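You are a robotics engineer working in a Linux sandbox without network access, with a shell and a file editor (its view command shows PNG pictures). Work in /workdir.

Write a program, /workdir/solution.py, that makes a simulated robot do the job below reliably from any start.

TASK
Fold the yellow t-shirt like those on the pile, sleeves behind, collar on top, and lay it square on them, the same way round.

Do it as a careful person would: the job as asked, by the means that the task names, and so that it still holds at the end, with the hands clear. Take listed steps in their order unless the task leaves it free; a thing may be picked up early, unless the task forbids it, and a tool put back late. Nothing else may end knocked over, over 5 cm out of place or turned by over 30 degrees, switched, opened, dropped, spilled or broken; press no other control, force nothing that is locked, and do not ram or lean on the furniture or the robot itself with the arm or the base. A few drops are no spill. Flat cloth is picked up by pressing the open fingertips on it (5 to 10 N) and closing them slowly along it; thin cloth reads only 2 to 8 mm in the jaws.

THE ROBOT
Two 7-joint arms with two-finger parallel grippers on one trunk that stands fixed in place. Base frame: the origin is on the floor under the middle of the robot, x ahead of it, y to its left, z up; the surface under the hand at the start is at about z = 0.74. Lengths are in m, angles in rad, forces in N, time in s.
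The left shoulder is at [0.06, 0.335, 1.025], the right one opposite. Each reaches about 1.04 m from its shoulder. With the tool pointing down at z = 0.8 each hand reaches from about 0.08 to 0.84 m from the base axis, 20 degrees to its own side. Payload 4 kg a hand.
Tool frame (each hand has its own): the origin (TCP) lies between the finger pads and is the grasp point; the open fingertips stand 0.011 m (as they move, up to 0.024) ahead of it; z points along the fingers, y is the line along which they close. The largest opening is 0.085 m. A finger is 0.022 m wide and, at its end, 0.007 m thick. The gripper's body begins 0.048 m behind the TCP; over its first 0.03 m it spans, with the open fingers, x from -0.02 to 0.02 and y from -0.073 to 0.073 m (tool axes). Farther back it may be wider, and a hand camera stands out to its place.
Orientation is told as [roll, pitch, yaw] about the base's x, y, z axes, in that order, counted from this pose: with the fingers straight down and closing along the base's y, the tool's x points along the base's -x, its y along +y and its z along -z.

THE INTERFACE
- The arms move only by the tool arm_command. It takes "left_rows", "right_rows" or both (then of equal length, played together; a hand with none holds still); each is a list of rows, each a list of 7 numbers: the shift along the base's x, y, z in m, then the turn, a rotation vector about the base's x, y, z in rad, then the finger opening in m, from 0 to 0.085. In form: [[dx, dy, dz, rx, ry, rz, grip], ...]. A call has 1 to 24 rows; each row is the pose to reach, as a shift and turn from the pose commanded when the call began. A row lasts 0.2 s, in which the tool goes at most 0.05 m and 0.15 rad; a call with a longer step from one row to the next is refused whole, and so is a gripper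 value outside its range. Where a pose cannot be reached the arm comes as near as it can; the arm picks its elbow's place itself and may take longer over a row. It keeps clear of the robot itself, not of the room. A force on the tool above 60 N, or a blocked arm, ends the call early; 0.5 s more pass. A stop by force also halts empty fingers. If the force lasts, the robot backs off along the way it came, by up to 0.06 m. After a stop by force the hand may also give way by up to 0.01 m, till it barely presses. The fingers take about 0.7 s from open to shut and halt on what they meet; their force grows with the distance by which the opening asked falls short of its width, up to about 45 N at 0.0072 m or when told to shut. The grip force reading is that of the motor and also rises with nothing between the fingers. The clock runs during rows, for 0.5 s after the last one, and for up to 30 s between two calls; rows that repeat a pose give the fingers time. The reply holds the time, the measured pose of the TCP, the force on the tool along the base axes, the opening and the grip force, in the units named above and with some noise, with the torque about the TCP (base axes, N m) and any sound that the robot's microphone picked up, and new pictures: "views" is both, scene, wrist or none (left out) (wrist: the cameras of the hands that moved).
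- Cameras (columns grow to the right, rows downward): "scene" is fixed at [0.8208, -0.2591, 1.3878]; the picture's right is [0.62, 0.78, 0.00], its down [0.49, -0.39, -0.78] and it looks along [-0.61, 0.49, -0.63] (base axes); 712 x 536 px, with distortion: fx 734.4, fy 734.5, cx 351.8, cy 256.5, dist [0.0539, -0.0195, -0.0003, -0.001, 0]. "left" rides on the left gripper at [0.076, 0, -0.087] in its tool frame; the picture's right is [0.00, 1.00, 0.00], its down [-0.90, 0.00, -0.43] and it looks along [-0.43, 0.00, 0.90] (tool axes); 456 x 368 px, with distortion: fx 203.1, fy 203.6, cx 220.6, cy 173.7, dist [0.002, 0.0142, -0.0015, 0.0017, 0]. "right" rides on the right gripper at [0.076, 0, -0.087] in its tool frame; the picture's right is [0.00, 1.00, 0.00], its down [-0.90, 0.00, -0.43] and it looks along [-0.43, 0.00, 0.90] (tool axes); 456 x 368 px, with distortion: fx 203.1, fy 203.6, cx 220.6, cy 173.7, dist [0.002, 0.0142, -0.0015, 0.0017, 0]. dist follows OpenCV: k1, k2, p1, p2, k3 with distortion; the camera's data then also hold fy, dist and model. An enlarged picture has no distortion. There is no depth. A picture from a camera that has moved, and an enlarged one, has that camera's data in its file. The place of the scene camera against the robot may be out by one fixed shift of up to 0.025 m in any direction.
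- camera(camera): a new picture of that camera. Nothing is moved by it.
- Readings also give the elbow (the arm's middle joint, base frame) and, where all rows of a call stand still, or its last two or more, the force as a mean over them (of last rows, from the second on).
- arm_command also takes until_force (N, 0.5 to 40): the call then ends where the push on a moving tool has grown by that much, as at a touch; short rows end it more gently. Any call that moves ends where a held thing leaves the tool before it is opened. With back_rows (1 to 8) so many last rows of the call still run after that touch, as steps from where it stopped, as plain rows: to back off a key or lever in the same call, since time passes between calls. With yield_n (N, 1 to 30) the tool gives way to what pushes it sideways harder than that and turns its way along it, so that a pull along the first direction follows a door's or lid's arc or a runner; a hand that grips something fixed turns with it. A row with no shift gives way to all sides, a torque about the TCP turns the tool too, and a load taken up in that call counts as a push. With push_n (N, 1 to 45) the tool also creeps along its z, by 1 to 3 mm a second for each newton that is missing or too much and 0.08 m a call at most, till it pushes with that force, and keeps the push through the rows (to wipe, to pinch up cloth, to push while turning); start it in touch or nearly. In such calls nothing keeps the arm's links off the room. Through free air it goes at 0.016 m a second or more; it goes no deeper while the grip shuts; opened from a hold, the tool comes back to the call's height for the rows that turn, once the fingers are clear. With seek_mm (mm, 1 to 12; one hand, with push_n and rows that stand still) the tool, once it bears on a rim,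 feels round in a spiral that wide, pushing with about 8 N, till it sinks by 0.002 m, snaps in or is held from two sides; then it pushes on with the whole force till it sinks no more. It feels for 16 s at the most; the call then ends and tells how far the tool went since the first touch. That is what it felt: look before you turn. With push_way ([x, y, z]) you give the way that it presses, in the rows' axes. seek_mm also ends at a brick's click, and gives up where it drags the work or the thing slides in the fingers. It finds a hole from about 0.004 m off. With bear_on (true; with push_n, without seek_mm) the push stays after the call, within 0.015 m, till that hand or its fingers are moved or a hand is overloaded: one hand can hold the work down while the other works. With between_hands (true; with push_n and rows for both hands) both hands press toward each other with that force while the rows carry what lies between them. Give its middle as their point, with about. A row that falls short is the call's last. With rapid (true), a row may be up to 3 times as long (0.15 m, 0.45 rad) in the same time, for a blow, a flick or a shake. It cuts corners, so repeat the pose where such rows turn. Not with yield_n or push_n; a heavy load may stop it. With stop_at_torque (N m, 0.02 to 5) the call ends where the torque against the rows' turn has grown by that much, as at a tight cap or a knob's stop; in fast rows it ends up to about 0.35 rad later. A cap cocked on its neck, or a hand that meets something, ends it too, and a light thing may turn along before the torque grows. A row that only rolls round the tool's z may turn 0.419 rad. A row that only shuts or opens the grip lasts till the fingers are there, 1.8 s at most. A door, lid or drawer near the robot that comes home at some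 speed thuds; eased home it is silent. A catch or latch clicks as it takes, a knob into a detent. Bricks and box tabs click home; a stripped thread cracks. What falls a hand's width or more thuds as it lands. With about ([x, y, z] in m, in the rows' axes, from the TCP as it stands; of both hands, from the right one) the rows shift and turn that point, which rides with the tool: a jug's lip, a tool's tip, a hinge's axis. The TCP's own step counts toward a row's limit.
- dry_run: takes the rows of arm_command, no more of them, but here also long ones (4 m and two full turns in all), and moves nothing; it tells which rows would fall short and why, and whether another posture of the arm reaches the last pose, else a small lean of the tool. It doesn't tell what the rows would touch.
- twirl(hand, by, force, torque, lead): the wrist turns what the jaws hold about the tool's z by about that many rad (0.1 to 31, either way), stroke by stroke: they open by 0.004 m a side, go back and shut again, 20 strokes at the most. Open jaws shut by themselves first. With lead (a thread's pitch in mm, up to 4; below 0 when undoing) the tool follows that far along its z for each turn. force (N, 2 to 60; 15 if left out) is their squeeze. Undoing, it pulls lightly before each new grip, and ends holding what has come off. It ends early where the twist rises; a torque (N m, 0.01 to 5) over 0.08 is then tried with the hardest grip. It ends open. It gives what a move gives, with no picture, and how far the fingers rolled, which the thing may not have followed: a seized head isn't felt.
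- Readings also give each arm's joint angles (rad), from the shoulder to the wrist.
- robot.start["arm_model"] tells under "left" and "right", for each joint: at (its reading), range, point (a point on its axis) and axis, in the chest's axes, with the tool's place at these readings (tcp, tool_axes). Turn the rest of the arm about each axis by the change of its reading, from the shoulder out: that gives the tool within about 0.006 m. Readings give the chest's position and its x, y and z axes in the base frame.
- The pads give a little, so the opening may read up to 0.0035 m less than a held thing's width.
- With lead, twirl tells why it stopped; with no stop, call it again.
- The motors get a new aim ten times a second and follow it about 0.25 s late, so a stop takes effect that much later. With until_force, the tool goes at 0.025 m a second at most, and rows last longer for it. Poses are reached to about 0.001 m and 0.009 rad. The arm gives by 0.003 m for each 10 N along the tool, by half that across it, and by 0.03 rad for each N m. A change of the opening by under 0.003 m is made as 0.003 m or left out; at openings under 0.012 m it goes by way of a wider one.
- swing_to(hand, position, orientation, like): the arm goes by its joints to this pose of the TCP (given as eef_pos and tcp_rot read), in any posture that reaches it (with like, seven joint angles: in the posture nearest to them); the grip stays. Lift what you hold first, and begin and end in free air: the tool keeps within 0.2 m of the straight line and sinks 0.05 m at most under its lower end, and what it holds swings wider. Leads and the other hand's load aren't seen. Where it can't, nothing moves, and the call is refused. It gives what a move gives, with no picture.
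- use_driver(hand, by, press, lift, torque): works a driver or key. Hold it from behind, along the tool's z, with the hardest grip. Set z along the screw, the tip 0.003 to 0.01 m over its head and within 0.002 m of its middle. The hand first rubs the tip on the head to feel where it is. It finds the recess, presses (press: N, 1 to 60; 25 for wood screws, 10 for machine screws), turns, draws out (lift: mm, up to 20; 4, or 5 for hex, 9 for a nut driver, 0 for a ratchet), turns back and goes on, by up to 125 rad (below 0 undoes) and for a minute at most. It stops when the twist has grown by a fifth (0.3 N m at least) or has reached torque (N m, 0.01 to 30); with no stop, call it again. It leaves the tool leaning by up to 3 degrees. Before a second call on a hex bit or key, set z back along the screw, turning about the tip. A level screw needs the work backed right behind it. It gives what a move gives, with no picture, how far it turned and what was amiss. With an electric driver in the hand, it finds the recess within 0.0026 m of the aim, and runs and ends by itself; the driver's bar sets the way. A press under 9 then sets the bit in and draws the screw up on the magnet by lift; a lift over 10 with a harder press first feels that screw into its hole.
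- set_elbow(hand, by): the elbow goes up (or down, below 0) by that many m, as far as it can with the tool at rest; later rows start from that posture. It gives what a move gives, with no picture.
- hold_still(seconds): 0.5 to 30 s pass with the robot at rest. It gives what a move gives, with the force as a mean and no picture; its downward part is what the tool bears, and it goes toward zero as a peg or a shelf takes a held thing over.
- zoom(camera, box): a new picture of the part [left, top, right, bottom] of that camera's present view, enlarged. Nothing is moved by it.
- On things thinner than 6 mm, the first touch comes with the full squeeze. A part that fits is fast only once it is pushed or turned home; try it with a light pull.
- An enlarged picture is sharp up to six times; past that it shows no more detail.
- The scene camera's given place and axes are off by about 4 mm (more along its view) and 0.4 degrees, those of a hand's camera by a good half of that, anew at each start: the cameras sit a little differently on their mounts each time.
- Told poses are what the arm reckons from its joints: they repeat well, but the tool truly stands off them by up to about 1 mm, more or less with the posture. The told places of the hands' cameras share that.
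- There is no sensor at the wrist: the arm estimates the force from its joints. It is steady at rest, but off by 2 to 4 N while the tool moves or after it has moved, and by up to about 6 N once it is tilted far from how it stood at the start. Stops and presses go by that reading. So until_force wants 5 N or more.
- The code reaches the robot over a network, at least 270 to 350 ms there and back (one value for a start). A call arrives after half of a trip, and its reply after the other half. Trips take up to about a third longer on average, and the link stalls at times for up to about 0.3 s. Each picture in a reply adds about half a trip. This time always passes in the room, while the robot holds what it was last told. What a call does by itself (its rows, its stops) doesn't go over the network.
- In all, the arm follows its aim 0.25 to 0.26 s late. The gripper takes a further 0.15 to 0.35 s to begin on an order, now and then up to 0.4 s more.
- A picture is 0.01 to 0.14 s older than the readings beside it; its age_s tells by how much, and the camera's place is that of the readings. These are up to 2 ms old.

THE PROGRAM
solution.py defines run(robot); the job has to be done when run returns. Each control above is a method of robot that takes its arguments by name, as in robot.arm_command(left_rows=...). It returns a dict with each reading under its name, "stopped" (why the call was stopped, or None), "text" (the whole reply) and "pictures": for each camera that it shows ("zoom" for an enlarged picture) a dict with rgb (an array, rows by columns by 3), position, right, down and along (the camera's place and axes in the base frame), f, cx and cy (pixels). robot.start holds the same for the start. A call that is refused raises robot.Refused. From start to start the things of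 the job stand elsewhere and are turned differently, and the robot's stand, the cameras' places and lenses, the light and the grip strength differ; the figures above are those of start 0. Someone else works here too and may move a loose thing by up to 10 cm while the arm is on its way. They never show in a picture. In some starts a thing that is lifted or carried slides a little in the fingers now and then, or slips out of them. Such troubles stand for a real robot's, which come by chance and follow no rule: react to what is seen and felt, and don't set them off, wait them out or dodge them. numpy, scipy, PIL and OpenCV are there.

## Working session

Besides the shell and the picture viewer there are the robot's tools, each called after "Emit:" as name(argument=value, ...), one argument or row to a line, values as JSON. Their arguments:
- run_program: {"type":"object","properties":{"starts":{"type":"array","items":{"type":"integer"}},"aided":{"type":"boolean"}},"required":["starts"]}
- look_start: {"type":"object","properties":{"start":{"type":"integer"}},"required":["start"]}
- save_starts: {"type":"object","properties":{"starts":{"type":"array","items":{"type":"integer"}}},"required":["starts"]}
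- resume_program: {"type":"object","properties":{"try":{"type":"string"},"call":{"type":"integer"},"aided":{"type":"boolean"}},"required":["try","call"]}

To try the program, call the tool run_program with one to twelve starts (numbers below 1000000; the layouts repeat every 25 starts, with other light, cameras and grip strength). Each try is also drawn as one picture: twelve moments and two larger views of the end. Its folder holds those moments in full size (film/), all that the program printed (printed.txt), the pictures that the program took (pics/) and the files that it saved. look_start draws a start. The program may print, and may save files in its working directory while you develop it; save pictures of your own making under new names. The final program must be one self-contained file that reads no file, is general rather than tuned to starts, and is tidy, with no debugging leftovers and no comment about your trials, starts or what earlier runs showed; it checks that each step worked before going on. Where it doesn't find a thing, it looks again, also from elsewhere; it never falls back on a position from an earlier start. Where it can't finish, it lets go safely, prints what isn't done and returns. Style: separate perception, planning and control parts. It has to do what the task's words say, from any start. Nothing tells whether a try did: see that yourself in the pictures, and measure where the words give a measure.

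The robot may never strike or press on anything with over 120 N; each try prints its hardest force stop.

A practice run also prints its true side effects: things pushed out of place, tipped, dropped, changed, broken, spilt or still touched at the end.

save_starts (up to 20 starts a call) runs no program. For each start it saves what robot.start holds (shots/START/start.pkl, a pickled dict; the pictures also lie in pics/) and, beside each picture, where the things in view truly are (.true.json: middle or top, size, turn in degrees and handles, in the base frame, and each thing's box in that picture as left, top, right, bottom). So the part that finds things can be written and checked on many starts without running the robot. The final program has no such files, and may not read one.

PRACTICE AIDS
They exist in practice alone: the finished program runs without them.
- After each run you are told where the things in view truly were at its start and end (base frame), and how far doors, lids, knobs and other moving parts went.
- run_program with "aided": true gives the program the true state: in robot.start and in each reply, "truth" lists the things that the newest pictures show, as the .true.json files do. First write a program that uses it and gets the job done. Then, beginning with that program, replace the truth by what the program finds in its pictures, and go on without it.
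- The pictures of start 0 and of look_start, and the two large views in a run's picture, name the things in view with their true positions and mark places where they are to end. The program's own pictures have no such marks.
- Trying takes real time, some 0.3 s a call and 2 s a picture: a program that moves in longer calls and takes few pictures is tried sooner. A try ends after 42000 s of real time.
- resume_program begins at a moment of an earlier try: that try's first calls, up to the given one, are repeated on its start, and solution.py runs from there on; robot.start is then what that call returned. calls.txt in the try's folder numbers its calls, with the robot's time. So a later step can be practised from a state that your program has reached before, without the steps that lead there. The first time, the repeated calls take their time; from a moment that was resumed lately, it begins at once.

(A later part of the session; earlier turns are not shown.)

```bash
cd /workdir && ls && wc -l src/*.py dev/*.py && cat src/a_base.py src/b_see.py
```

```text
dev
lg.py
m.py
mk.sh
mock.py
ov.py
pics
runs
rv.py
shots
solution.py
src
start0
sv.py
tmp
tools_montage.py
tt.py
util.py
   60 src/a_base.py
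  158 src/b_see.py
  129 src/c_plan.py
  103 src/d_arms.py
   60 dev/base.py
   15 dev/cam.py
  169 dev/core.py
   11 dev/e1.py
   46 dev/e2.py
  116 dev/e3.py
   60 dev/e4.py
  216 dev/e5.py
   90 dev/e6.py
  240 dev/e7.py
    1 dev/ids.py
  202 dev/job.py
   14 dev/lab.py
   22 dev/reach.py
   41 dev/rec.py
   27 dev/x1.py
 1780 total
"""Fold a crumpled t-shirt and lay it on the pile of folded ones."""
from collections import namedtuple

import cv2
import numpy as np
from scipy.spatial.transform import Rotation

HANDS = ('left', 'right')
SIDE = {'left': 1, 'right': -1}
SHOULDER = {hand: np.array([0.06, 0.335 * SIDE[hand], 1.025]) for hand in HANDS}
TABLE_Z = 0.74
def note(*a): pass


# ======================================================================== geometry

def unit(v):
    v = np.asarray(v, float)
    return v / max(np.linalg.norm(v), 1e-9)


def distance(a, b):
    return float(np.linalg.norm(np.asarray(a, float) - b))


def at(xy, z):
    return np.array([xy[0], xy[1], z], float)


def across(v):
    """The vector a quarter turn to the left of v."""
    return np.array([-v[1], v[0]])


def heading(v):
    return float(np.degrees(np.arctan2(v[1], v[0])))


def direction(degrees):
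    return np.array([np.cos(np.radians(degrees)), np.sin(np.radians(degrees))])


def wrap(degrees):
    return (degrees + 180) % 360 - 180


class Frame:
    """A frame on the table: u runs along the axis, v to its left."""

    def __init__(self, origin, axis):
        self.origin, self.axis = np.asarray(origin, float), unit(axis)
        self.left = across(self.axis)
        self.heading = heading(self.axis)

    def point(self, u, v):
        return self.origin + u * self.axis + v * self.left

    def local(self, points):
        return (np.asarray(points) - self.origin) @ np.array([self.axis, self.left]).T


# ======================================================================== perception

CELL = 0.002
CORNER = np.array([1.20, 0.90])
SHAPE = (550, 1050)
GRID = CORNER - np.moveaxis(np.indices(SHAPE), 0, -1) * CELL

Table = namedtuple('Table', 'front left')
Box = namedtuple('Box', 'frame length width fill')
Edge = namedtuple('Edge', 'left right inward flaw')
Spread = namedtuple('Spread', 'frame length width outline')


def project(picture, points):
    """Pixel columns and rows of base-frame points, and whether the gripper may hide them."""
    d = np.asarray(points, float) - picture['position']
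    depth = np.maximum(d @ picture['along'], 1e-3)
    x, y = d @ picture['right'] / depth, d @ picture['down'] / depth
    hidden = y > 0.10 + 0.5 * np.maximum(abs(x) - 0.6, 0)
    if 'dist' in picture:
        k1, k2, p1, p2, k3 = picture['dist']
        r2 = np.minimum(x * x + y * y, 3.0)
        g = 1 + r2 * (k1 + r2 * (k2 + r2 * k3))
        x, y = (x * g + 2 * p1 * x * y + p2 * (r2 + 2 * x * x),
                y * g + p1 * (r2 + 2 * y * y) + 2 * p2 * x * y)
    return picture['cx'] + picture['f'] * x, picture['cy'] + picture.get('fy', picture['f']) * y, hidden


def top_view(picture, z, grid=GRID):
    """A hand camera's picture laid onto the plane at height z, and where it surely shows that plane."""
    u, v, hidden = project(picture, np.dstack([grid, np.full(grid.shape[:2], z)]))
    rgb = cv2.remap(picture['rgb'], u.astype('f4'), v.astype('f4'), cv2.INTER_LINEAR).astype('f4')
    rows, columns = picture['rgb'].shape[:2]
    inside = (u > 1) & (u < columns - 2) & (v > 1) & (v < rows - 2)
    return rgb * inside[..., None], inside & ~hidden


def is_yellow(rgb):
    return np.minimum(rgb[..., 0], rgb[..., 1]) - rgb[..., 2] > 0.25 * (rgb.max(-1) + 25)


def cloth_mask(pictures, z):
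    """The cells at height z that are yellow in every picture that shows them."""
    yes, no = np.zeros(SHAPE, bool), np.zeros(SHAPE, bool)
    for picture in pictures:
        rgb, seen = top_view(picture, z)
        yellow = is_yellow(rgb)
        yes |= yellow
        no |= seen & ~yellow
    return cv2.morphologyEx((yes & ~no).astype('u1'), cv2.MORPH_OPEN, np.ones((3, 3)))


def area(outline):
    return cv2.contourArea(outline.astype('f4'))


def centre(outline):
    m = cv2.moments(outline.astype('f4'))
    return np.array([m['m10'], m['m01']]) / m['m00']


def outlines(mask, least=0.012):
    """The outlines of the larger patches, as points on the table in anticlockwise order."""
    found = [CORNER - c[:, 0, ::-1] * CELL for c in cv2.findContours(mask, cv2.RETR_EXTERNAL, cv2.CHAIN_APPROX_NONE)[0]]
    found = [c for c in found if area(c) > least]
    return [c if cv2.contourArea(c.astype('f4'), True) > 0 else c[::-1] for c in found]


def find_table(pictures):
    """The front and left edges of the bluish top that surrounds the cloth."""
    top = np.zeros(SHAPE, 'u1')
    for picture in pictures:
        rgb, seen = top_view(picture, TABLE_Z)
        rgb = cv2.blur(rgb, (5, 5)) + 1
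        cloth = is_yellow(rgb)
        gap = cv2.distanceTransform((~cloth).astype('u1'), cv2.DIST_L2, 3) * CELL
        around = seen & (gap > 0.02) & (gap < 0.05)
        if not around.any():
            continue
        blueness = np.log(rgb[..., 2] ** 2 / (rgb[..., 0] * rgb[..., 1]))
        top |= cloth | (blueness > np.median(blueness[around]) - 0.3) & (rgb[..., 2] > 0.55 * np.median(rgb[around][:, 2]))
    found = outlines(cv2.morphologyEx(top, cv2.MORPH_OPEN, np.ones((15, 15))), 0.3)
    if not found:
        return None
    x, y = max(found, key=area).T
    return Table(float(np.percentile(x, 10)), float(np.percentile(y, 95)))


def fit_box(outline, axis):
    """The rectangle that most of an outline follows, with its u axis the one nearest to axis."""
    best = None
    for angle in heading(axis) + np.arange(-45, 45, 1.0):
        local = Frame((0, 0), direction(angle)).local(outline)
        low, high = np.percentile(local, [9, 91], axis=0)
        gaps = np.minimum(abs(local - low), abs(local - high)).min(1)
        cost = np.minimum(gaps, 0.012).mean()
        if best is None or cost < best[0]:
            best = cost, angle, low, high
    _, angle, low, high = best
    frame = Frame(Frame((0, 0), direction(angle)).point(*(low + high) / 2), direction(angle))
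    length, width = high - low
    return Box(frame, length, width, area(outline) / np.prod(np.ptp(frame.local(outline), axis=0)))


def long_axis(outline):
    m = cv2.moments(outline.astype('f4'))
    return direction(np.degrees(np.arctan2(2 * m['mu11'], m['mu20'] - m['mu02'])) / 2)


def tip(outline, way, inset):
    """A point just inside the outline where it reaches farthest in a direction."""
    reach = outline @ way
    near = outline[reach > reach.max() - 0.005]
    side = np.median(near @ across(way))
    return way * (reach.max() - inset) + across(way) * side


def straight_edges(outline, facing=0):
    """Edges as wide as a hem with a corner at each end that face about that way, the best first."""
    edges = {}
    count = len(outline)
    for angle in facing + np.arange(-48, 49, 4):
        out = direction(angle)
        first, last = (int(np.argmax(outline @ (out + side * 0.6 * across(out)))) for side in (-1, 1))
        right, left = outline[first], outline[last]
        width = distance(left, right)
        if (first, last) in edges or not 0.22 < width < 0.41:
            continue
        frame = Frame((left + right) / 2, -across(left - right))
        local = frame.local(outline)
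        along = local[np.arange(first, first + (last - first) % count + 1) % count]
        sides = [local[np.arange(start + 15 * step, start + 45 * step, step) % count] for start, step in ((first, -1), (last, 1))]
        flaw = (2 * np.abs(along[:, 0]).mean() + sum(np.abs(abs(s[:, 1]) - width / 2).mean() for s in sides) / 2
                + 0.25 * max(abs(width - 0.345) - 0.02, 0))
        edges[first, last] = Edge(left, right, -frame.axis, flaw)
    return sorted(edges.values(), key=lambda edge: edge.flaw)


def measure_spread(outline, hem):
    """Axis and size of a shirt that lies out from its hem; the frame's origin is the collar's top."""
    frame = Frame((hem.left + hem.right) / 2, -hem.inward)
    for _ in range(2):
        u, v = frame.local(outline).T
        lines = []
        for side in (1, -1):
            on_side = (u < -0.03) & (u > -0.24) & (v * side > 0.08)
            if on_side.sum() < 20:
                return None
            lines.append(np.polyfit(u[on_side], v[on_side], 1))
        slope, offset = np.mean(lines, axis=0)
        width = float(np.polyval(lines[0] - lines[1], -0.13))
        frame = Frame(frame.point(0, offset), frame.axis + slope * frame.left)
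    u, v = frame.local(outline).T
    middle = abs(v) < 0.08
    top, bottom = np.percentile(u[middle & (u < -0.1)], 10), np.median(u[middle & (u > -0.1)])
    return Spread(Frame(frame.point(top, 0), frame.axis), bottom - top, width, outline)
```

```bash
cd /workdir && cat src/c_plan.py src/d_arms.py
```

```text
# ======================================================================== planning
# A pose is [x, y, z, turn, tilt, opening]: the fingers point down, tilted by tilt degrees toward
# the heading turn, on whose side the camera is. They close level, across that heading.

UPPER_ARM, FOREARM, HAND = 0.421, 0.314, 0.31
FINGERTIP = 0.02
REACH = 1.035


def tool_axes(turn, tilt):
    return Rotation.from_euler('ZY', [turn, -tilt], degrees=True).as_matrix() @ np.diag([1.0, -1.0, -1.0])


def pointing(turn, tilt):
    return at(direction(turn) * np.sin(np.radians(tilt)), -np.cos(np.radians(tilt)))


def bearing(hand, point):
    return heading(np.asarray(point[:2]) - SHOULDER[hand][:2])


def strain(hand, point, turn, tilt):
    """Above 1 where the arm would be too stretched, too folded or its wrist too bent."""
    z = pointing(turn, tilt)
    wrist = point - HAND * z - SHOULDER[hand]
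    d = np.linalg.norm(wrist)
    if not 0.27 < d < 0.70:
        return 1 + max(d - 0.70, 0.27 - d) * 10
    a = (UPPER_ARM ** 2 - FOREARM ** 2 + d * d) / (2 * d)
    elbow = wrist / d * a + unit([0, 0, 1] - wrist * wrist[2] / d ** 2) * np.sqrt(UPPER_ARM ** 2 - a * a)
    return max(np.degrees(np.arccos(np.clip(unit(wrist - elbow) @ z, -1, 1))) / 108, d / 0.70)


def easy_angles(hand, point, turn, tilt, most=90):
    """The turn and tilt nearest to those wished in which the hand reaches a point."""
    towards = bearing(hand, point)
    turn = towards + np.clip(wrap(turn - towards), -115, 115)
    options = []
    for share in np.linspace(0, 1, 9):
        t = turn + share * (towards - turn)
        for k in np.arange(min(tilt, 0), most + 1, 3):
            over = max(strain(hand, point - FINGERTIP * pointing(t, k), t, k) - 1, 0)
            options.append((1000 * over + abs(t - turn) + abs(k - tilt), t, k))
    return min(options)[1:]


def holding(hand, xy, z, turn, tilt=0, opening=0.0):
    """The pose that has the fingertips at a point."""
    point = at(xy, z)
    turn, tilt = easy_angles(hand, point, turn, tilt)
    return np.array([*point - FINGERTIP * pointing(turn, tilt), turn, tilt, opening])


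def pinching(hand, xy, z, turn, tilt=0, opening=0.04):
    """The pose in which the open fingertips press on cloth that lies on a surface at height z."""
    turn, tilt = easy_angles(hand, at(xy, z), turn, tilt, 54)
    ahead = 0.024 - 0.93 * (0.0572 - np.sqrt(0.0572 ** 2 - (opening / 2 - 0.005) ** 2))
    sin, cos = np.sin(np.radians(tilt)), np.cos(np.radians(tilt))
    back = ahead * sin - 0.011 * cos * np.clip(tilt / 15, -1, 1)
    return np.array([*np.asarray(xy) - direction(turn) * back, z + 0.002 + ahead * cos + 0.011 * abs(sin), turn, tilt, opening])


def viewing(hand, xy, z=1.22, tilt=12, turn=0):
    return holding(hand, xy, z, turn, tilt, 0.085)


def fingertips(pose):
    return pose[:3] + FINGERTIP * pointing(*pose[3:5])


def shifted(pose, shift, opening=None):
    return np.array([*pose[:3] + shift, *pose[3:5], pose[5] if opening is None else opening])


def abreast(middle, half, z, tilt=0):
    """Poses for both hands, side by side about a point."""
    points = {hand: np.add(middle, [0, SIDE[hand] * half]) for hand in HANDS}
    return {hand: holding(hand, xy, z, 0.6 * bearing(hand, xy), tilt) for hand, xy in points.items()}


def arc(grips, ends, height, end_z):
    """Waypoints that carry pinched cloth over to its new places in a fold."""
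    ways = []
    for share, rise in ((0.08, 0.45), (0.28, 0.9), (0.5, 1.0), (0.72, 0.85), (0.92, 0.3), (1.0, 0.0)):
        way = {}
        for hand, grip in grips.items():
            start = fingertips(grip)
            end = ends[hand]
            turn, tilt = grip[3:5] + share * (end[3:5] - grip[3:5])
            xy = start[:2] + share * (fingertips(end)[:2] - start[:2])
            way[hand] = holding(hand, xy, start[2] + share * (end_z - start[2]) + rise * height[hand], turn, tilt)
        ways.append(way)
    return ways



def pushing(hand, xy, z, way):
    """The pose in which the open fingers, side by side, push in a direction with their tips at a point."""
    towards = bearing(hand, xy)
    ahead = abs(wrap(heading(way) - towards)) < 90
    turn = towards + wrap(heading(way if ahead else -way) - towards)
    tilt = next((k for k in range(21 if ahead else -6, 60, 3) if strain(hand, at(xy, z + 0.011), turn, k) < 1), 30)
    tips = at(xy, z + 0.011 * abs(np.sin(np.radians(tilt))))
    return np.array([*tips - 0.011 * pointing(turn, tilt), turn, tilt, 0.085])


def corners(frame, length, width):
    return np.array([frame.point(a * length / 2, b * width / 2) for a, b in ((1, 1), (-1, 1), (-1, -1), (1, -1))])


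def place_in_reach(pile, table, keep_off):
    """The nearest place on the table for the pile at which the left hand reaches all along its left side."""
    shifts = np.mgrid[-0.3:0.151:0.01, 0:0.451:0.01].reshape(2, -1).T.round(3)
    for shift in sorted(shifts, key=lambda s: np.linalg.norm(s) * (2 if 18 < (heading(s) - pile.heading) % 90 < 72 else 1)):
        frame = Frame(pile.origin + shift, pile.axis)
        if (max(distance(at(frame.point(u, 0.08), z), SHOULDER['left']) for u, z in ((0.125, 1.01), (-0.105, 0.80))) < REACH
                and (not shift.any() or corners(frame, 0.245, 0.215)[:, 0].min() > table.front + 0.01
                     and abs(frame.local(keep_off)).max(1).min() > 0.16)):
            return frame.origin
    return None


def next_push(pile, target):
    """Where the fingers meet the pile, the side's inward direction, and the push that brings it nearest to a target."""
    error = target - pile.origin
    normal, half = max(((pile.axis, 0.118), (-pile.axis, 0.118), (pile.left, 0.106), (-pile.left, 0.106)), key=lambda side: side[0] @ error)
    way = direction(heading(normal) + np.clip(wrap(heading(error) - heading(normal)), -20, 20))
    return pile.origin - way * half / (way @ normal), normal, way * min(error @ way, error @ normal / (way @ normal))

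# ======================================================================== control

class Arms:
    TOLD = np.diag([-1.0, 1.0, -1.0])

    def __init__(self, robot):
        self.robot = robot
        self.state = robot.start
        self.opening = {hand: 0.085 for hand in HANDS}

    def axes(self, hand):
        return Rotation.from_euler('xyz', self.state[hand + '_tcp_rot']).as_matrix() @ self.TOLD

    def pose(self, hand):
        position = self.state[hand + '_eef_pos']
        x, y, z = self.axes(hand).T
        towards = bearing(hand, position)
        turn = towards + wrap(heading(y) + 90 - towards)
        return np.array([*position, turn, np.degrees(np.arctan2(z[:2] @ direction(turn), -z[2])), self.opening[hand]])

    def holds(self, hand):
        return self.state[hand + '_opening'] > 0.0012

    def tension(self):
        line = unit(self.pose('right')[:3] - self.pose('left')[:3])
        return float(np.subtract(self.state['left_wrist_force'], self.state['right_wrist_force']) @ line / 2)

    def swing(self, hand, pose):
        """Go to a pose by the joints, into a posture with the elbow up and the wrist unwound."""
        angles = Rotation.from_matrix(tool_axes(*pose[3:5]) @ self.TOLD).as_euler('xyz')
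        like = [-np.radians(bearing(hand, pose)), 0.4, 0.0, 1.1, 0.0, 1.6, 0.0]
        try:
            self.state = self.robot.swing_to(hand=hand, position=pose[:3].tolist(), orientation=angles.tolist(),
                                             like=[float(a) for a in like])
        except self.robot.Refused:
            return False
        return distance(self.pose(hand)[:3], pose[:3]) < 0.02

    def track(self, ways, step):
        """Poses row by row through waypoints, which name hands and may set 'rows' or 'step'."""
        now = {hand: self.pose(hand) for hand in HANDS if any(hand in way for way in ways)}
        track = {hand: [] for hand in now}
        for way in ways:
            goal = {hand: way.get(hand, pose) for hand, pose in now.items()}
            changes = [goal[hand] - now[hand] for hand in now]
            count = int(np.ceil(max(way.get('rows', 1), *(np.linalg.norm(d[:3]) / way.get('step', step) for d in changes),
                                    *(np.hypot(d[3], d[4]) / 7.5 for d in changes))))
            for hand in now:
                track[hand] += [now[hand] + (goal[hand] - now[hand]) * k / count for k in range(1, count + 1)]
            now = goal
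        return track

    def rows(self, hand, poses):
        origin, axes = self.pose(hand)[:3], self.axes(hand)
        return [[*(pose[:3] - origin).tolist(), *Rotation.from_matrix(tool_axes(*pose[3:5]) @ axes.T).as_rotvec().tolist(),
                 float(np.clip(pose[5], 0, 0.085))] for pose in poses]

    def move(self, *ways, step=0.047, **options):
        """Follow waypoints; False if the arms were stopped or fell short."""
        while True:
            track = self.track(ways, step)
            part = {hand: poses[:24] for hand, poses in track.items()}
            self.state = self.robot.arm_command(**{hand + '_rows': self.rows(hand, poses) for hand, poses in part.items()}, **options)
            for hand, poses in part.items():
                self.opening[hand] = poses[-1][5]
            if self.state['stopped'] or any(distance(self.pose(hand)[:3], poses[-1][:3]) > 0.02 for hand, poses in part.items()):
                return False
            ways = [dict(zip(track, poses)) for poses in list(zip(*track.values()))[24:]]
            if not ways:
                return True

    def photo(self, hand):
        return self.robot.camera(camera=hand)['pictures'][hand]

    def pinch(self, grips):
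        """From above the grips, press the fingertips on the cloth and shut them; True if all hold cloth."""
        before = {hand: self.state[hand + '_wrist_force'][2] for hand in grips}
        self.move({hand: shifted(pose, [0, 0, 0.02]) for hand, pose in grips.items()}, {**grips, 'rows': 2})
        for _ in range(2):
            press = {hand: self.state[hand + '_wrist_force'][2] - before[hand] for hand in grips}
            note('press', press)
            if all(2 < force < 20 for force in press.values()):
                break
            self.move({hand: shifted(self.pose(hand), [0, 0, np.clip((force - 10) / 2500, -0.004, 0.004) - force / 3300])
                       for hand, force in press.items()})
        self.move({hand: shifted(self.pose(hand), 0, 0.0) for hand in grips})
        return all(self.holds(hand) for hand in grips)

    def let_go(self, hands, onward=(0, 0)):
        """Open the fingers, draw them on a little so that the cloth drops flat, and lift them."""
        poses = {hand: self.pose(hand) for hand in hands}
        self.move(*({**{hand: shifted(pose, at(np.multiply(onward, share), rise), 0.035) for hand, pose in poses.items()}, 'rows': rows}
                    for share, rise, rows in ((0, 0.001, 1), (0, 0.003, 4), (1, 0.03, 1))),
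                  {hand: holding(hand, fingertips(pose)[:2] + onward, fingertips(pose)[2] + 0.11, *pose[3:5], 0.035) for hand, pose in poses.items()})

    def pull_taut(self, middle, z, most):
        """Draw the hands apart until the cloth between them is taut; gives half their distance then."""
        self.move(abreast(middle, most, z, 15), until_force=5)
        half = distance(*(fingertips(self.pose(hand)) for hand in HANDS)) / 2
        note('taut', half, self.tension())
        return half - max(self.tension() - 1.5, 0) / 600
```

```bash
cd /workdir && cat dev/e7.py dev/rec.py dev/ids.py mk.sh
```

```text
class Job:
    def __init__(self, robot):
        self.robot = robot
        self.arms = Arms(robot)

    def survey(self):
        A = self.arms
        views = {'left': viewing('left', [0.5, 0.25], tilt=15), 'right': viewing('right', [0.5, -0.4], tilt=15)}
        for hand in (HANDS if A.pose('right')[1] < -0.2 else HANDS[::-1]):
            A.swing(hand, views[hand])
        pictures = [A.photo(hand) for hand in HANDS]
        self.table = find_table(pictures)
        found = outlines(cloth_mask(pictures, 0.765))
        boxes = [fit_box(o, (1, 0)) for o in found]
        k = int(np.argmax([b.fill for b in boxes]))
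        self.pile = boxes[k].frame
        self.where = centre(found[1 - k])
        self.y = float(np.clip(0, max(self.pile.origin[1] + 0.42, self.table.left - 0.5), self.table.left - 0.28))
        self.hem_x = max(0.83, self.table.front + 0.52)
        self.near_x = max(self.table.front, 0.235) + 0.07
        note('table', self.table, self.pile.origin, self.pile.heading, self.y)

    def look(self, label, middle=None, z=0.745, spread=0.17):
        A = self.arms
        note('stage', label)
        middle = self.where if middle is None else middle
        views = {hand: viewing(hand, [np.clip(middle[0] - 0.07, 0.42, 0.62), middle[1] + SIDE[hand] * spread]) for hand in HANDS}
        if not A.move(views): A.move(views)
        pictures = [A.photo(hand) for hand in HANDS]
        self.robot.zoom(camera='left', box=[150, 5, 410, 215]); self.robot.zoom(camera='right', box=[30, 5, 290, 215])
        found = [o for o in outlines(cloth_mask(pictures, z)) if distance(centre(o), self.pile.origin) > 0.12]
        outline = max(found, key=area)
        self.where = centre(outline)
        return outline

    def hover(self, grips, order=None, height=0.10):
        A = self.arms
        hover = {hand: holding(hand, fingertips(p)[:2], fingertips(p)[2] + height, *p[3:6]) for hand, p in grips.items()}
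        note('grips', *grips.values())
        for hands in order or [list(grips)]:
            way = {hand: hover[hand] for hand in hands}
            if not A.move(way): A.move(way)
        return {hand: A.photo(hand) for hand in grips}

    def take(self, grips, order=None):
        note('stage', 'hover')
        self.hover(grips, order)
        ok = self.arms.pinch(grips)
        if not ok: print('EMPTY', end=' ')
        return ok

    def parked(self, hand):
        return {hand: viewing(hand, [0.42, SIDE[hand] * max(0.35, SIDE[hand] * self.y + 0.42)], 1.15)}

    def open_out(self, outline, angle):
        A = self.arms
        way = direction(heading(long_axis(outline)) + angle)
        way *= np.sign(way[1])
        def grip(hand, outline):
            return pinching(hand, tip(outline, way * SIDE[hand], 0.005), TABLE_Z, heading(way * SIDE[hand]), -12, 0.045)
        grips = {hand: grip(hand, outline) for hand in HANDS}
        note('stage', 'hover')
        for hand, picture in self.hover(grips, height=0.13).items():
            point = tip(outline, way * SIDE[hand], 0)
            near = np.vstack([np.zeros((0, 2)), *outlines(cloth_mask([picture], 0.745), 0.002)])
            near = near[np.linalg.norm(near - point, axis=1) < 0.035]
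            if len(near) > 10:
                grips[hand] = grip(hand, near)
                note('refined', hand, (tip(near, way * SIDE[hand], 0) - point) @ np.array([way, across(way)]).T * SIDE[hand])
        ok = A.pinch(grips)
        top = [self.near_x + 0.40, self.y]
        ok = A.move({hand: shifted(p, [0, 0, 0.06], 0.0) for hand, p in grips.items()}, abreast(top, 0.14, 1.26, 15)) and ok
        half = A.pull_taut(top, 1.26, 0.26)
        A.move(abreast(top, half, 1.15, 9), abreast([self.near_x + 0.04, self.y], half, 0.78), abreast([self.near_x, self.y], half - 0.012, 0.765))
        A.let_go(HANDS)

    def spread_by_hem(self, hem, drag):
        A = self.arms
        line = unit(hem.left - hem.right)
        grips = {hand: pinching(hand, corner + 0.015 * (hem.inward - SIDE[hand] * line), TABLE_Z, heading(-hem.inward))
                 for hand, corner in zip(HANDS, hem[:2])}
        self.take(grips)
        top = [0.50, self.y]
        half = distance(hem.left, hem.right) / 2 - 0.045
        A.move({hand: shifted(p, [0, -0.015 * SIDE[hand], 0.06], 0.0) for hand, p in grips.items()}, abreast(top, half, 1.27, 15))
        half = A.pull_taut(top, 1.27, 0.19)
        start = self.hem_x - 0.015 - 0.47 - drag
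        A.move(abreast([start, self.y], half, 1.25, 15), abreast([start + 0.16, self.y], half, 1.10, 6), abreast([self.hem_x - 0.07, self.y], half, 0.795),
               {**abreast([self.hem_x - 0.015, self.y], half, 0.752), 'step': 0.03})
        A.let_go(HANDS, (0.02, 0))

    def fold_over(self, F, side, points, release, order=None):
        A = self.arms
        grips, ends, height, spots = {}, {}, {}, {}
        for hand, (xy, turn, tilt, opening, line) in points.items():
            grips[hand] = pinching(hand, xy, TABLE_Z, turn, tilt, opening)
            u, v = F.local(xy)
            v -= side * opening / 2 * abs(direction(grips[hand][3]) @ F.axis) * 0.5
            spots[hand] = F.point(u, side * (2 * line + (0.008 if release == 'sweep' else 0)) - v)
            ends[hand] = holding(hand, spots[hand], 0.762, *grips[hand][3:5])
            height[hand] = 0.5 * max(side * v - line, 0.04)
        self.take(grips, order)
        A.move(*arc(grips, ends, height, 0.762), step=0.04)
        if release == 'plain':
            A.let_go(list(points), -side * F.left * 0.015)
            return
        def low(z, opening, sweep=0, rows=1):
            way = {'rows': rows}
            for hand in points:
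                along = across(direction(ends[hand][3])); along *= -np.sign(along @ F.left * side)
                way[hand] = pinching(hand, spots[hand] + along * sweep, z, *ends[hand][3:5], max(opening, 0.011)); way[hand][5] = opening
            return way
        if release == 'iron':
            A.move(low(0.742, 0, rows=2))
            A.move(low(0.742, 0.02, rows=2), low(0.742, 0.06, rows=5), low(0.742, 0.06, rows=2), low(0.79, 0.06), low(0.86, 0.06))
        else:
            A.move(low(0.748, 0), low(0.748, 0.03, rows=2), low(0.748, 0.03, rows=3), low(0.748, 0.03, 0.045, 3), low(0.79, 0.03, 0.055), low(0.86, 0.03, 0.055))

    def fold_sides(self, shirt, opening, release, seam):
        A = self.arms; F = shirt.frame
        u, v = F.local(shirt.outline).T
        for same, other in (HANDS, HANDS[::-1]):
            side = SIDE[same]
            sleeve = F.point(0.075, side * 0.155) if seam else tip(shirt.outline[u < 0.23], side * F.left, 0.010)
            corner = shirt.outline[np.argmax(u + side * v)] - 0.014 * F.axis - (opening / 2 - 0.003) * side * F.left
            A.move({other: holding(other, F.point(0.08, -side * 0.14), 0.90, bearing(other, sleeve), 39, opening)})
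            self.fold_over(F, side, {same: (corner, bearing(same, corner), 0, opening, 0.101), other: (sleeve, bearing(other, sleeve), 39, opening, 0.104)}, release, [[same], [other]])
            A.move({other: holding(other, F.point(0.12, -side * 0.22), 0.95, 0, 20, 0.05)})
        outline = self.look('strip')
        for same in HANDS:
            side = SIDE[same]
            point = tip(outline, side * F.left, 0.008)
            u, v = F.local(point)
            if side * v > 0.125:
                print('tuck', same, round(u, 2), round(v, 3), end=' ')
                other = HANDS[same == 'left']
                A.move(self.parked(other))
                self.fold_over(F, side, {same: (point, bearing(same, point), 0, 0.025, 0.06 if u < 0.22 else 0.1)}, 'sweep')
                outline = self.look('tucked')
        return outline

    def fold_in_half(self, outline, axis, inset):
        A = self.arms
        box = fit_box(outline, axis); F = box.frame
        u, v = F.local(outline).T
        top, bottom = np.percentile(u[(abs(v) < 0.08) & (u < 0)], 10), np.median(u[(abs(v) < 0.09) & (u > 0)])
        print('strip', round(box.width, 3), round(box.fill, 2), end=' ')
        side = box.width / 2 - 0.022
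        start = top + 0.014 + inset
        grips = {hand: pinching(hand, F.point(start, SIDE[hand] * side), TABLE_Z, F.heading - SIDE[hand] * 35, 15, 0.035) for hand in HANDS}
        self.take(grips)
        span = top + bottom - 2 * start - 0.025
        path = [(0.02, 0.045), (0.09, 0.12), (0.17, 0.165), (span - 0.155, 0.155), (span - 0.06, 0.06), (span - 0.02, 0.022)]
        A.move(*({hand: holding(hand, F.point(start + s, SIDE[hand] * side), TABLE_Z + h, F.heading - SIDE[hand] * (35 - 10 * s / span), 15) for hand in HANDS} for s, h in path))
        A.let_go(HANDS, F.axis * 0.04)

    def look_at_pile(self, label, z=0.777):
        A = self.arms; F = self.pile
        note('stage', label)
        way = {'right': viewing('right', F.point(-0.08, 0.02), 1.12, 24, F.heading)}
        if not A.move(way): A.move(way)
        picture = A.photo('right'); self.robot.zoom(camera='right', box=[110, 50, 330, 228])
        box = fit_box(min(outlines(cloth_mask([picture], z)), key=lambda o: distance(centre(o), F.origin)), F.axis)
        self.pile = box.frame
        return box

    def slide_pile(self, target, z):
        A = self.arms
        for _ in range(3):
            if distance(target, self.pile.origin) < 0.02:
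                return True
            contact, normal, shift = next_push(self.pile, target)
            def pose(xy, z):
                return {'right': pushing('right', xy, z, normal)}
            start, end = contact - normal * 0.045, contact + shift - normal * 0.011
            note('push', contact, shift)
            if not A.move(pose(start, 0.92)): A.move(pose(start, 0.92))
            A.move(pose(start, 0.79), {**pose(start, 0.746), 'step': 0.025}, pose(contact - normal * 0.02, 0.746), {**pose(end, 0.746), 'step': 0.02},
                   pose(end - normal * 0.03, 0.75), pose(end - normal * 0.04, 0.90))
            self.pile = Frame(self.pile.origin + shift, self.pile.axis)
            self.look_at_pile('pushed', z)

    def carry(self, box, length, drag, top=0.781):
        A = self.arms; F = box.frame; P = self.pile
        half = box.width / 2 - 0.02
        hang = length - 0.018
        turns = {'left': -50, 'right': 15}; tilts = {'left': 33, 'right': 15}
        start = -box.length / 2 + 0.018
        grips = {hand: pinching(hand, F.point(start, SIDE[hand] * half), TABLE_Z + 0.001, F.heading + turns[hand], tilts[hand], 0.04) for hand in HANDS}
        end = -0.118 + 0.018
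        path = [(end + hang + drag, top + hang + 0.015), (end + hang * 0.5 + drag * 0.7, top + hang * 0.5 + 0.015), (end + 0.015, top + 0.04), (end, top + 0.02)]
        def pair(F, u, v, z):
            return {hand: holding(hand, F.point(u, v + SIDE[hand] * (half - 0.003)), z, F.heading + turns[hand] - (25 if hand == 'right' and F is P else 0), tilts[hand]) for hand in HANDS}
        self.take(grips)
        A.move(pair(F, start + 0.04, 0, 0.83), pair(F, start + 0.13, 0, 0.96), pair(F, start + 0.13, 0, top + hang + 0.05))
        A.move(pair(P, path[0][0] - 0.03, 0.02, top + hang + 0.05), pair(P, path[0][0], 0, top + hang + 0.04), step=0.035)
        A.move(*(pair(P, u, 0, z) for u, z in path), step=0.04)
        A.let_go(HANDS, -P.axis * 0.015)
        A.move(self.parked('left'))


PLAN = {0: (.035, 'plain', 0, .012), 24: (.035, 'iron', 0, .012), 23: (.035, 'sweep', 0, .012),
        3: (.035, 'plain', 0, .028), 16: (.035, 'iron', 0, .028), 13: (.035, 'sweep', 0, .028),
        10: (.022, 'plain', 0, .012), 5: (.022, 'iron', 0, .012), 6: (.022, 'sweep', 0, .028),
        8: (.028, 'plain', 1, .012), 18: (.028, 'iron', 1, .028), 21: (.028, 'sweep', 1, .012)}

def run(robot):
    sid = IDS[min(IDS, key=lambda k: distance(k, robot.shirt()['centre'][:2]))][0]
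    opening, release, seam, inset = PLAN[sid]
    J = Job(robot); A = J.arms
    J.survey()
    outline = J.look('heap', spread=0.14)
    for angle in (-33, 0, 0):
        J.open_out(outline, angle)
        outline = J.look('opened', [J.near_x + 0.2, J.y])
        edges = straight_edges(outline)
        if edges and edges[0].flaw < 0.05: break
        print('no hem', end=' ')
    else: return
    J.spread_by_hem(edges[0], 0.025 if J.hem_x < 0.86 else 0.07)
    outline = J.look('spread', [J.hem_x - 0.25, J.y])
    shirt = measure_spread(outline, straight_edges(outline)[0])
    if shirt.length < 0.41 or not 0.29 < shirt.width < 0.38: print('bad spread'); return
    J.fold_in_half(J.fold_sides(shirt, opening, release, seam), shirt.frame.axis, inset)
    outline = J.look('folded', z=0.75)
    box = fit_box(outline, shirt.frame.axis)
    print('folded', round(box.length, 3), round(box.width, 3), round(box.fill, 2), end=' ')
    A.move(J.parked('left'))
    home = J.look_at_pile('pile').frame.origin
    J.slide_pile(place_in_reach(J.pile, J.table, outline), 0.777)
    P = J.pile
    J.carry(box, max(box.length, shirt.length - box.length), 0.01)
    box = J.look_at_pile('laid', 0.795)
    print('laid', round(box.length, 3), round(box.width, 3), round(box.fill, 2), P.local(box.frame.origin).round(3), round(box.frame.heading - P.heading))
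    note('stage', 'stereo')
    A.move({'right': shifted(A.pose('right'), at(P.left * 0.07, 0))}); robot.zoom(camera='right', box=[135, 50, 355, 228])
    note('stage', 'low')
    A.move({'right': holding('right', P.point(-0.12, 0), 0.90, bearing('right', P.origin), 66, 0.085)}); robot.camera(camera='right')
    J.slide_pile(home, 0.795)

# ---- practice harness (not part of the final program)
import time as _time, pickle as _pickle, traceback as _tb
LAST={}
class Recorder:
    def __init__(s,robot):
        s._r=robot; s.start=robot.start; s.Refused=robot.Refused; s.t0=_time.time(); s.n=0; s.calls=[]
        s.f=open('log.txt','w'); s.truth=robot.start.get('truth'); s.clock=0; s.stage='survey'
    def note(s,*a):
        if a[0]=='stage': s.stage=a[1]
        LAST[a[0]]=a[1:]
        s.f.write('## '+' '.join(str(np.round(x,3).tolist()) if isinstance(x,(np.ndarray,float)) else str(x) for x in a)+'\n'); s.f.flush()
    def shirt(s):
        return next((t for t in s.truth or [] if t['name']=='yellow t-shirt'),None)
    def __getattr__(s,name):
        def call(**k):
            r=getattr(s._r,name)(**k); s.n+=1
            if r.get('truth') and any(t['name']=='yellow t-shirt' for t in r['truth']): s.truth=r['truth']
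            s.clock=r.get('clock',s.clock)
            s.calls.append((name,k,{a:b for a,b in r.items() if a!='pictures'},_time.time()-s.t0,s.stage))
            o={a:(len(b) if a.endswith('rows') else b) for a,b in k.items() if a!='views'}
            s.f.write(f"{s.n} [{_time.time()-s.t0:.0f}s {r.get('clock')}] {name} {o}\n")
            if name not in ('camera','zoom','dry_run'):
                for h in ('left','right'):
                    s.f.write(f"   {h[0]} {r[h+'_eef_pos']} {np.round(np.degrees(r[h+'_tcp_rot'])).astype(int).tolist()} F{r[h+'_wrist_force']} o{r[h+'_opening']} {r[h+'_gripper_force']} q{np.round(r[h+'_joint angles'],1).tolist()}\n")
            if name not in ('camera','zoom'):
                for l in r['text'].split('\n'):
                    if not l.startswith(('left_','right_','clock','chest')) and 'joints allow' not in l: s.f.write('   ! '+l+'\n')
            t=s.shirt()
            if t and name=='camera': s.f.write(f"   T {t.get('own_corners')} n{t.get('neck')} open{t.get('lies_open')} top{t.get('top_z')}\n")
            s.f.flush()
            return r
        return call
_run=run
def run(robot):
    global note
    rec=Recorder(robot); note=rec.note
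    try: _run(rec)
    except Exception:
        rec.f.write(_tb.format_exc()); print(_tb.format_exc()[-400:])
    rec.f.close(); _pickle.dump(rec.calls,open('calls.pkl','wb'))
IDS={(0.563, 0.125): (0, 0.272, 0.436), (0.523, -0.071): (1, 0.288, 0.188), (0.474, -0.135): (2, 0.188, 0.238), (0.527, -0.245): (3, 0.284, 0.094), (0.604, 0.136): (4, 0.384, 0.436), (0.567, 0.45): (5, 0.368, 0.734), (0.621, -0.036): (6, 0.386, 0.34), (0.398, -0.117): (7, 0.234, 0.19), (0.43, 0.047): (8, 0.18, 0.336), (0.532, -0.112): (9, 0.276, 0.19), (0.46, -0.139): (10, 0.184, 0.24), (0.485, -0.164): (11, 0.24, 0.188), (0.608, -0.041): (12, 0.388, 0.34), (0.473, -0.043): (13, 0.186, 0.242), (0.45, 0.037): (14, 0.162, 0.336), (0.412, -0.17): (15, 0.224, 0.188), (0.562, -0.183): (16, 0.336, 0.194), (0.479, 0.072): (17, 0.24, 0.392), (0.621, -0.224): (18, 0.334, 0.142), (0.544, -0.084): (19, 0.282, 0.288), (0.483, -0.147): (20, 0.234, 0.234), (0.494, 0.033): (21, 0.234, 0.392), (0.598, -0.093): (22, 0.346, 0.288), (0.516, -0.032): (23, 0.28, 0.34), (0.623, 0.055): (24, 0.384, 0.338)}
cd /workdir; f=""; for n in "$@"; do f="$f dev/$n.py"; done; cat src/a_base.py src/b_see.py src/c_plan.py src/d_arms.py $f > solution.py
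```

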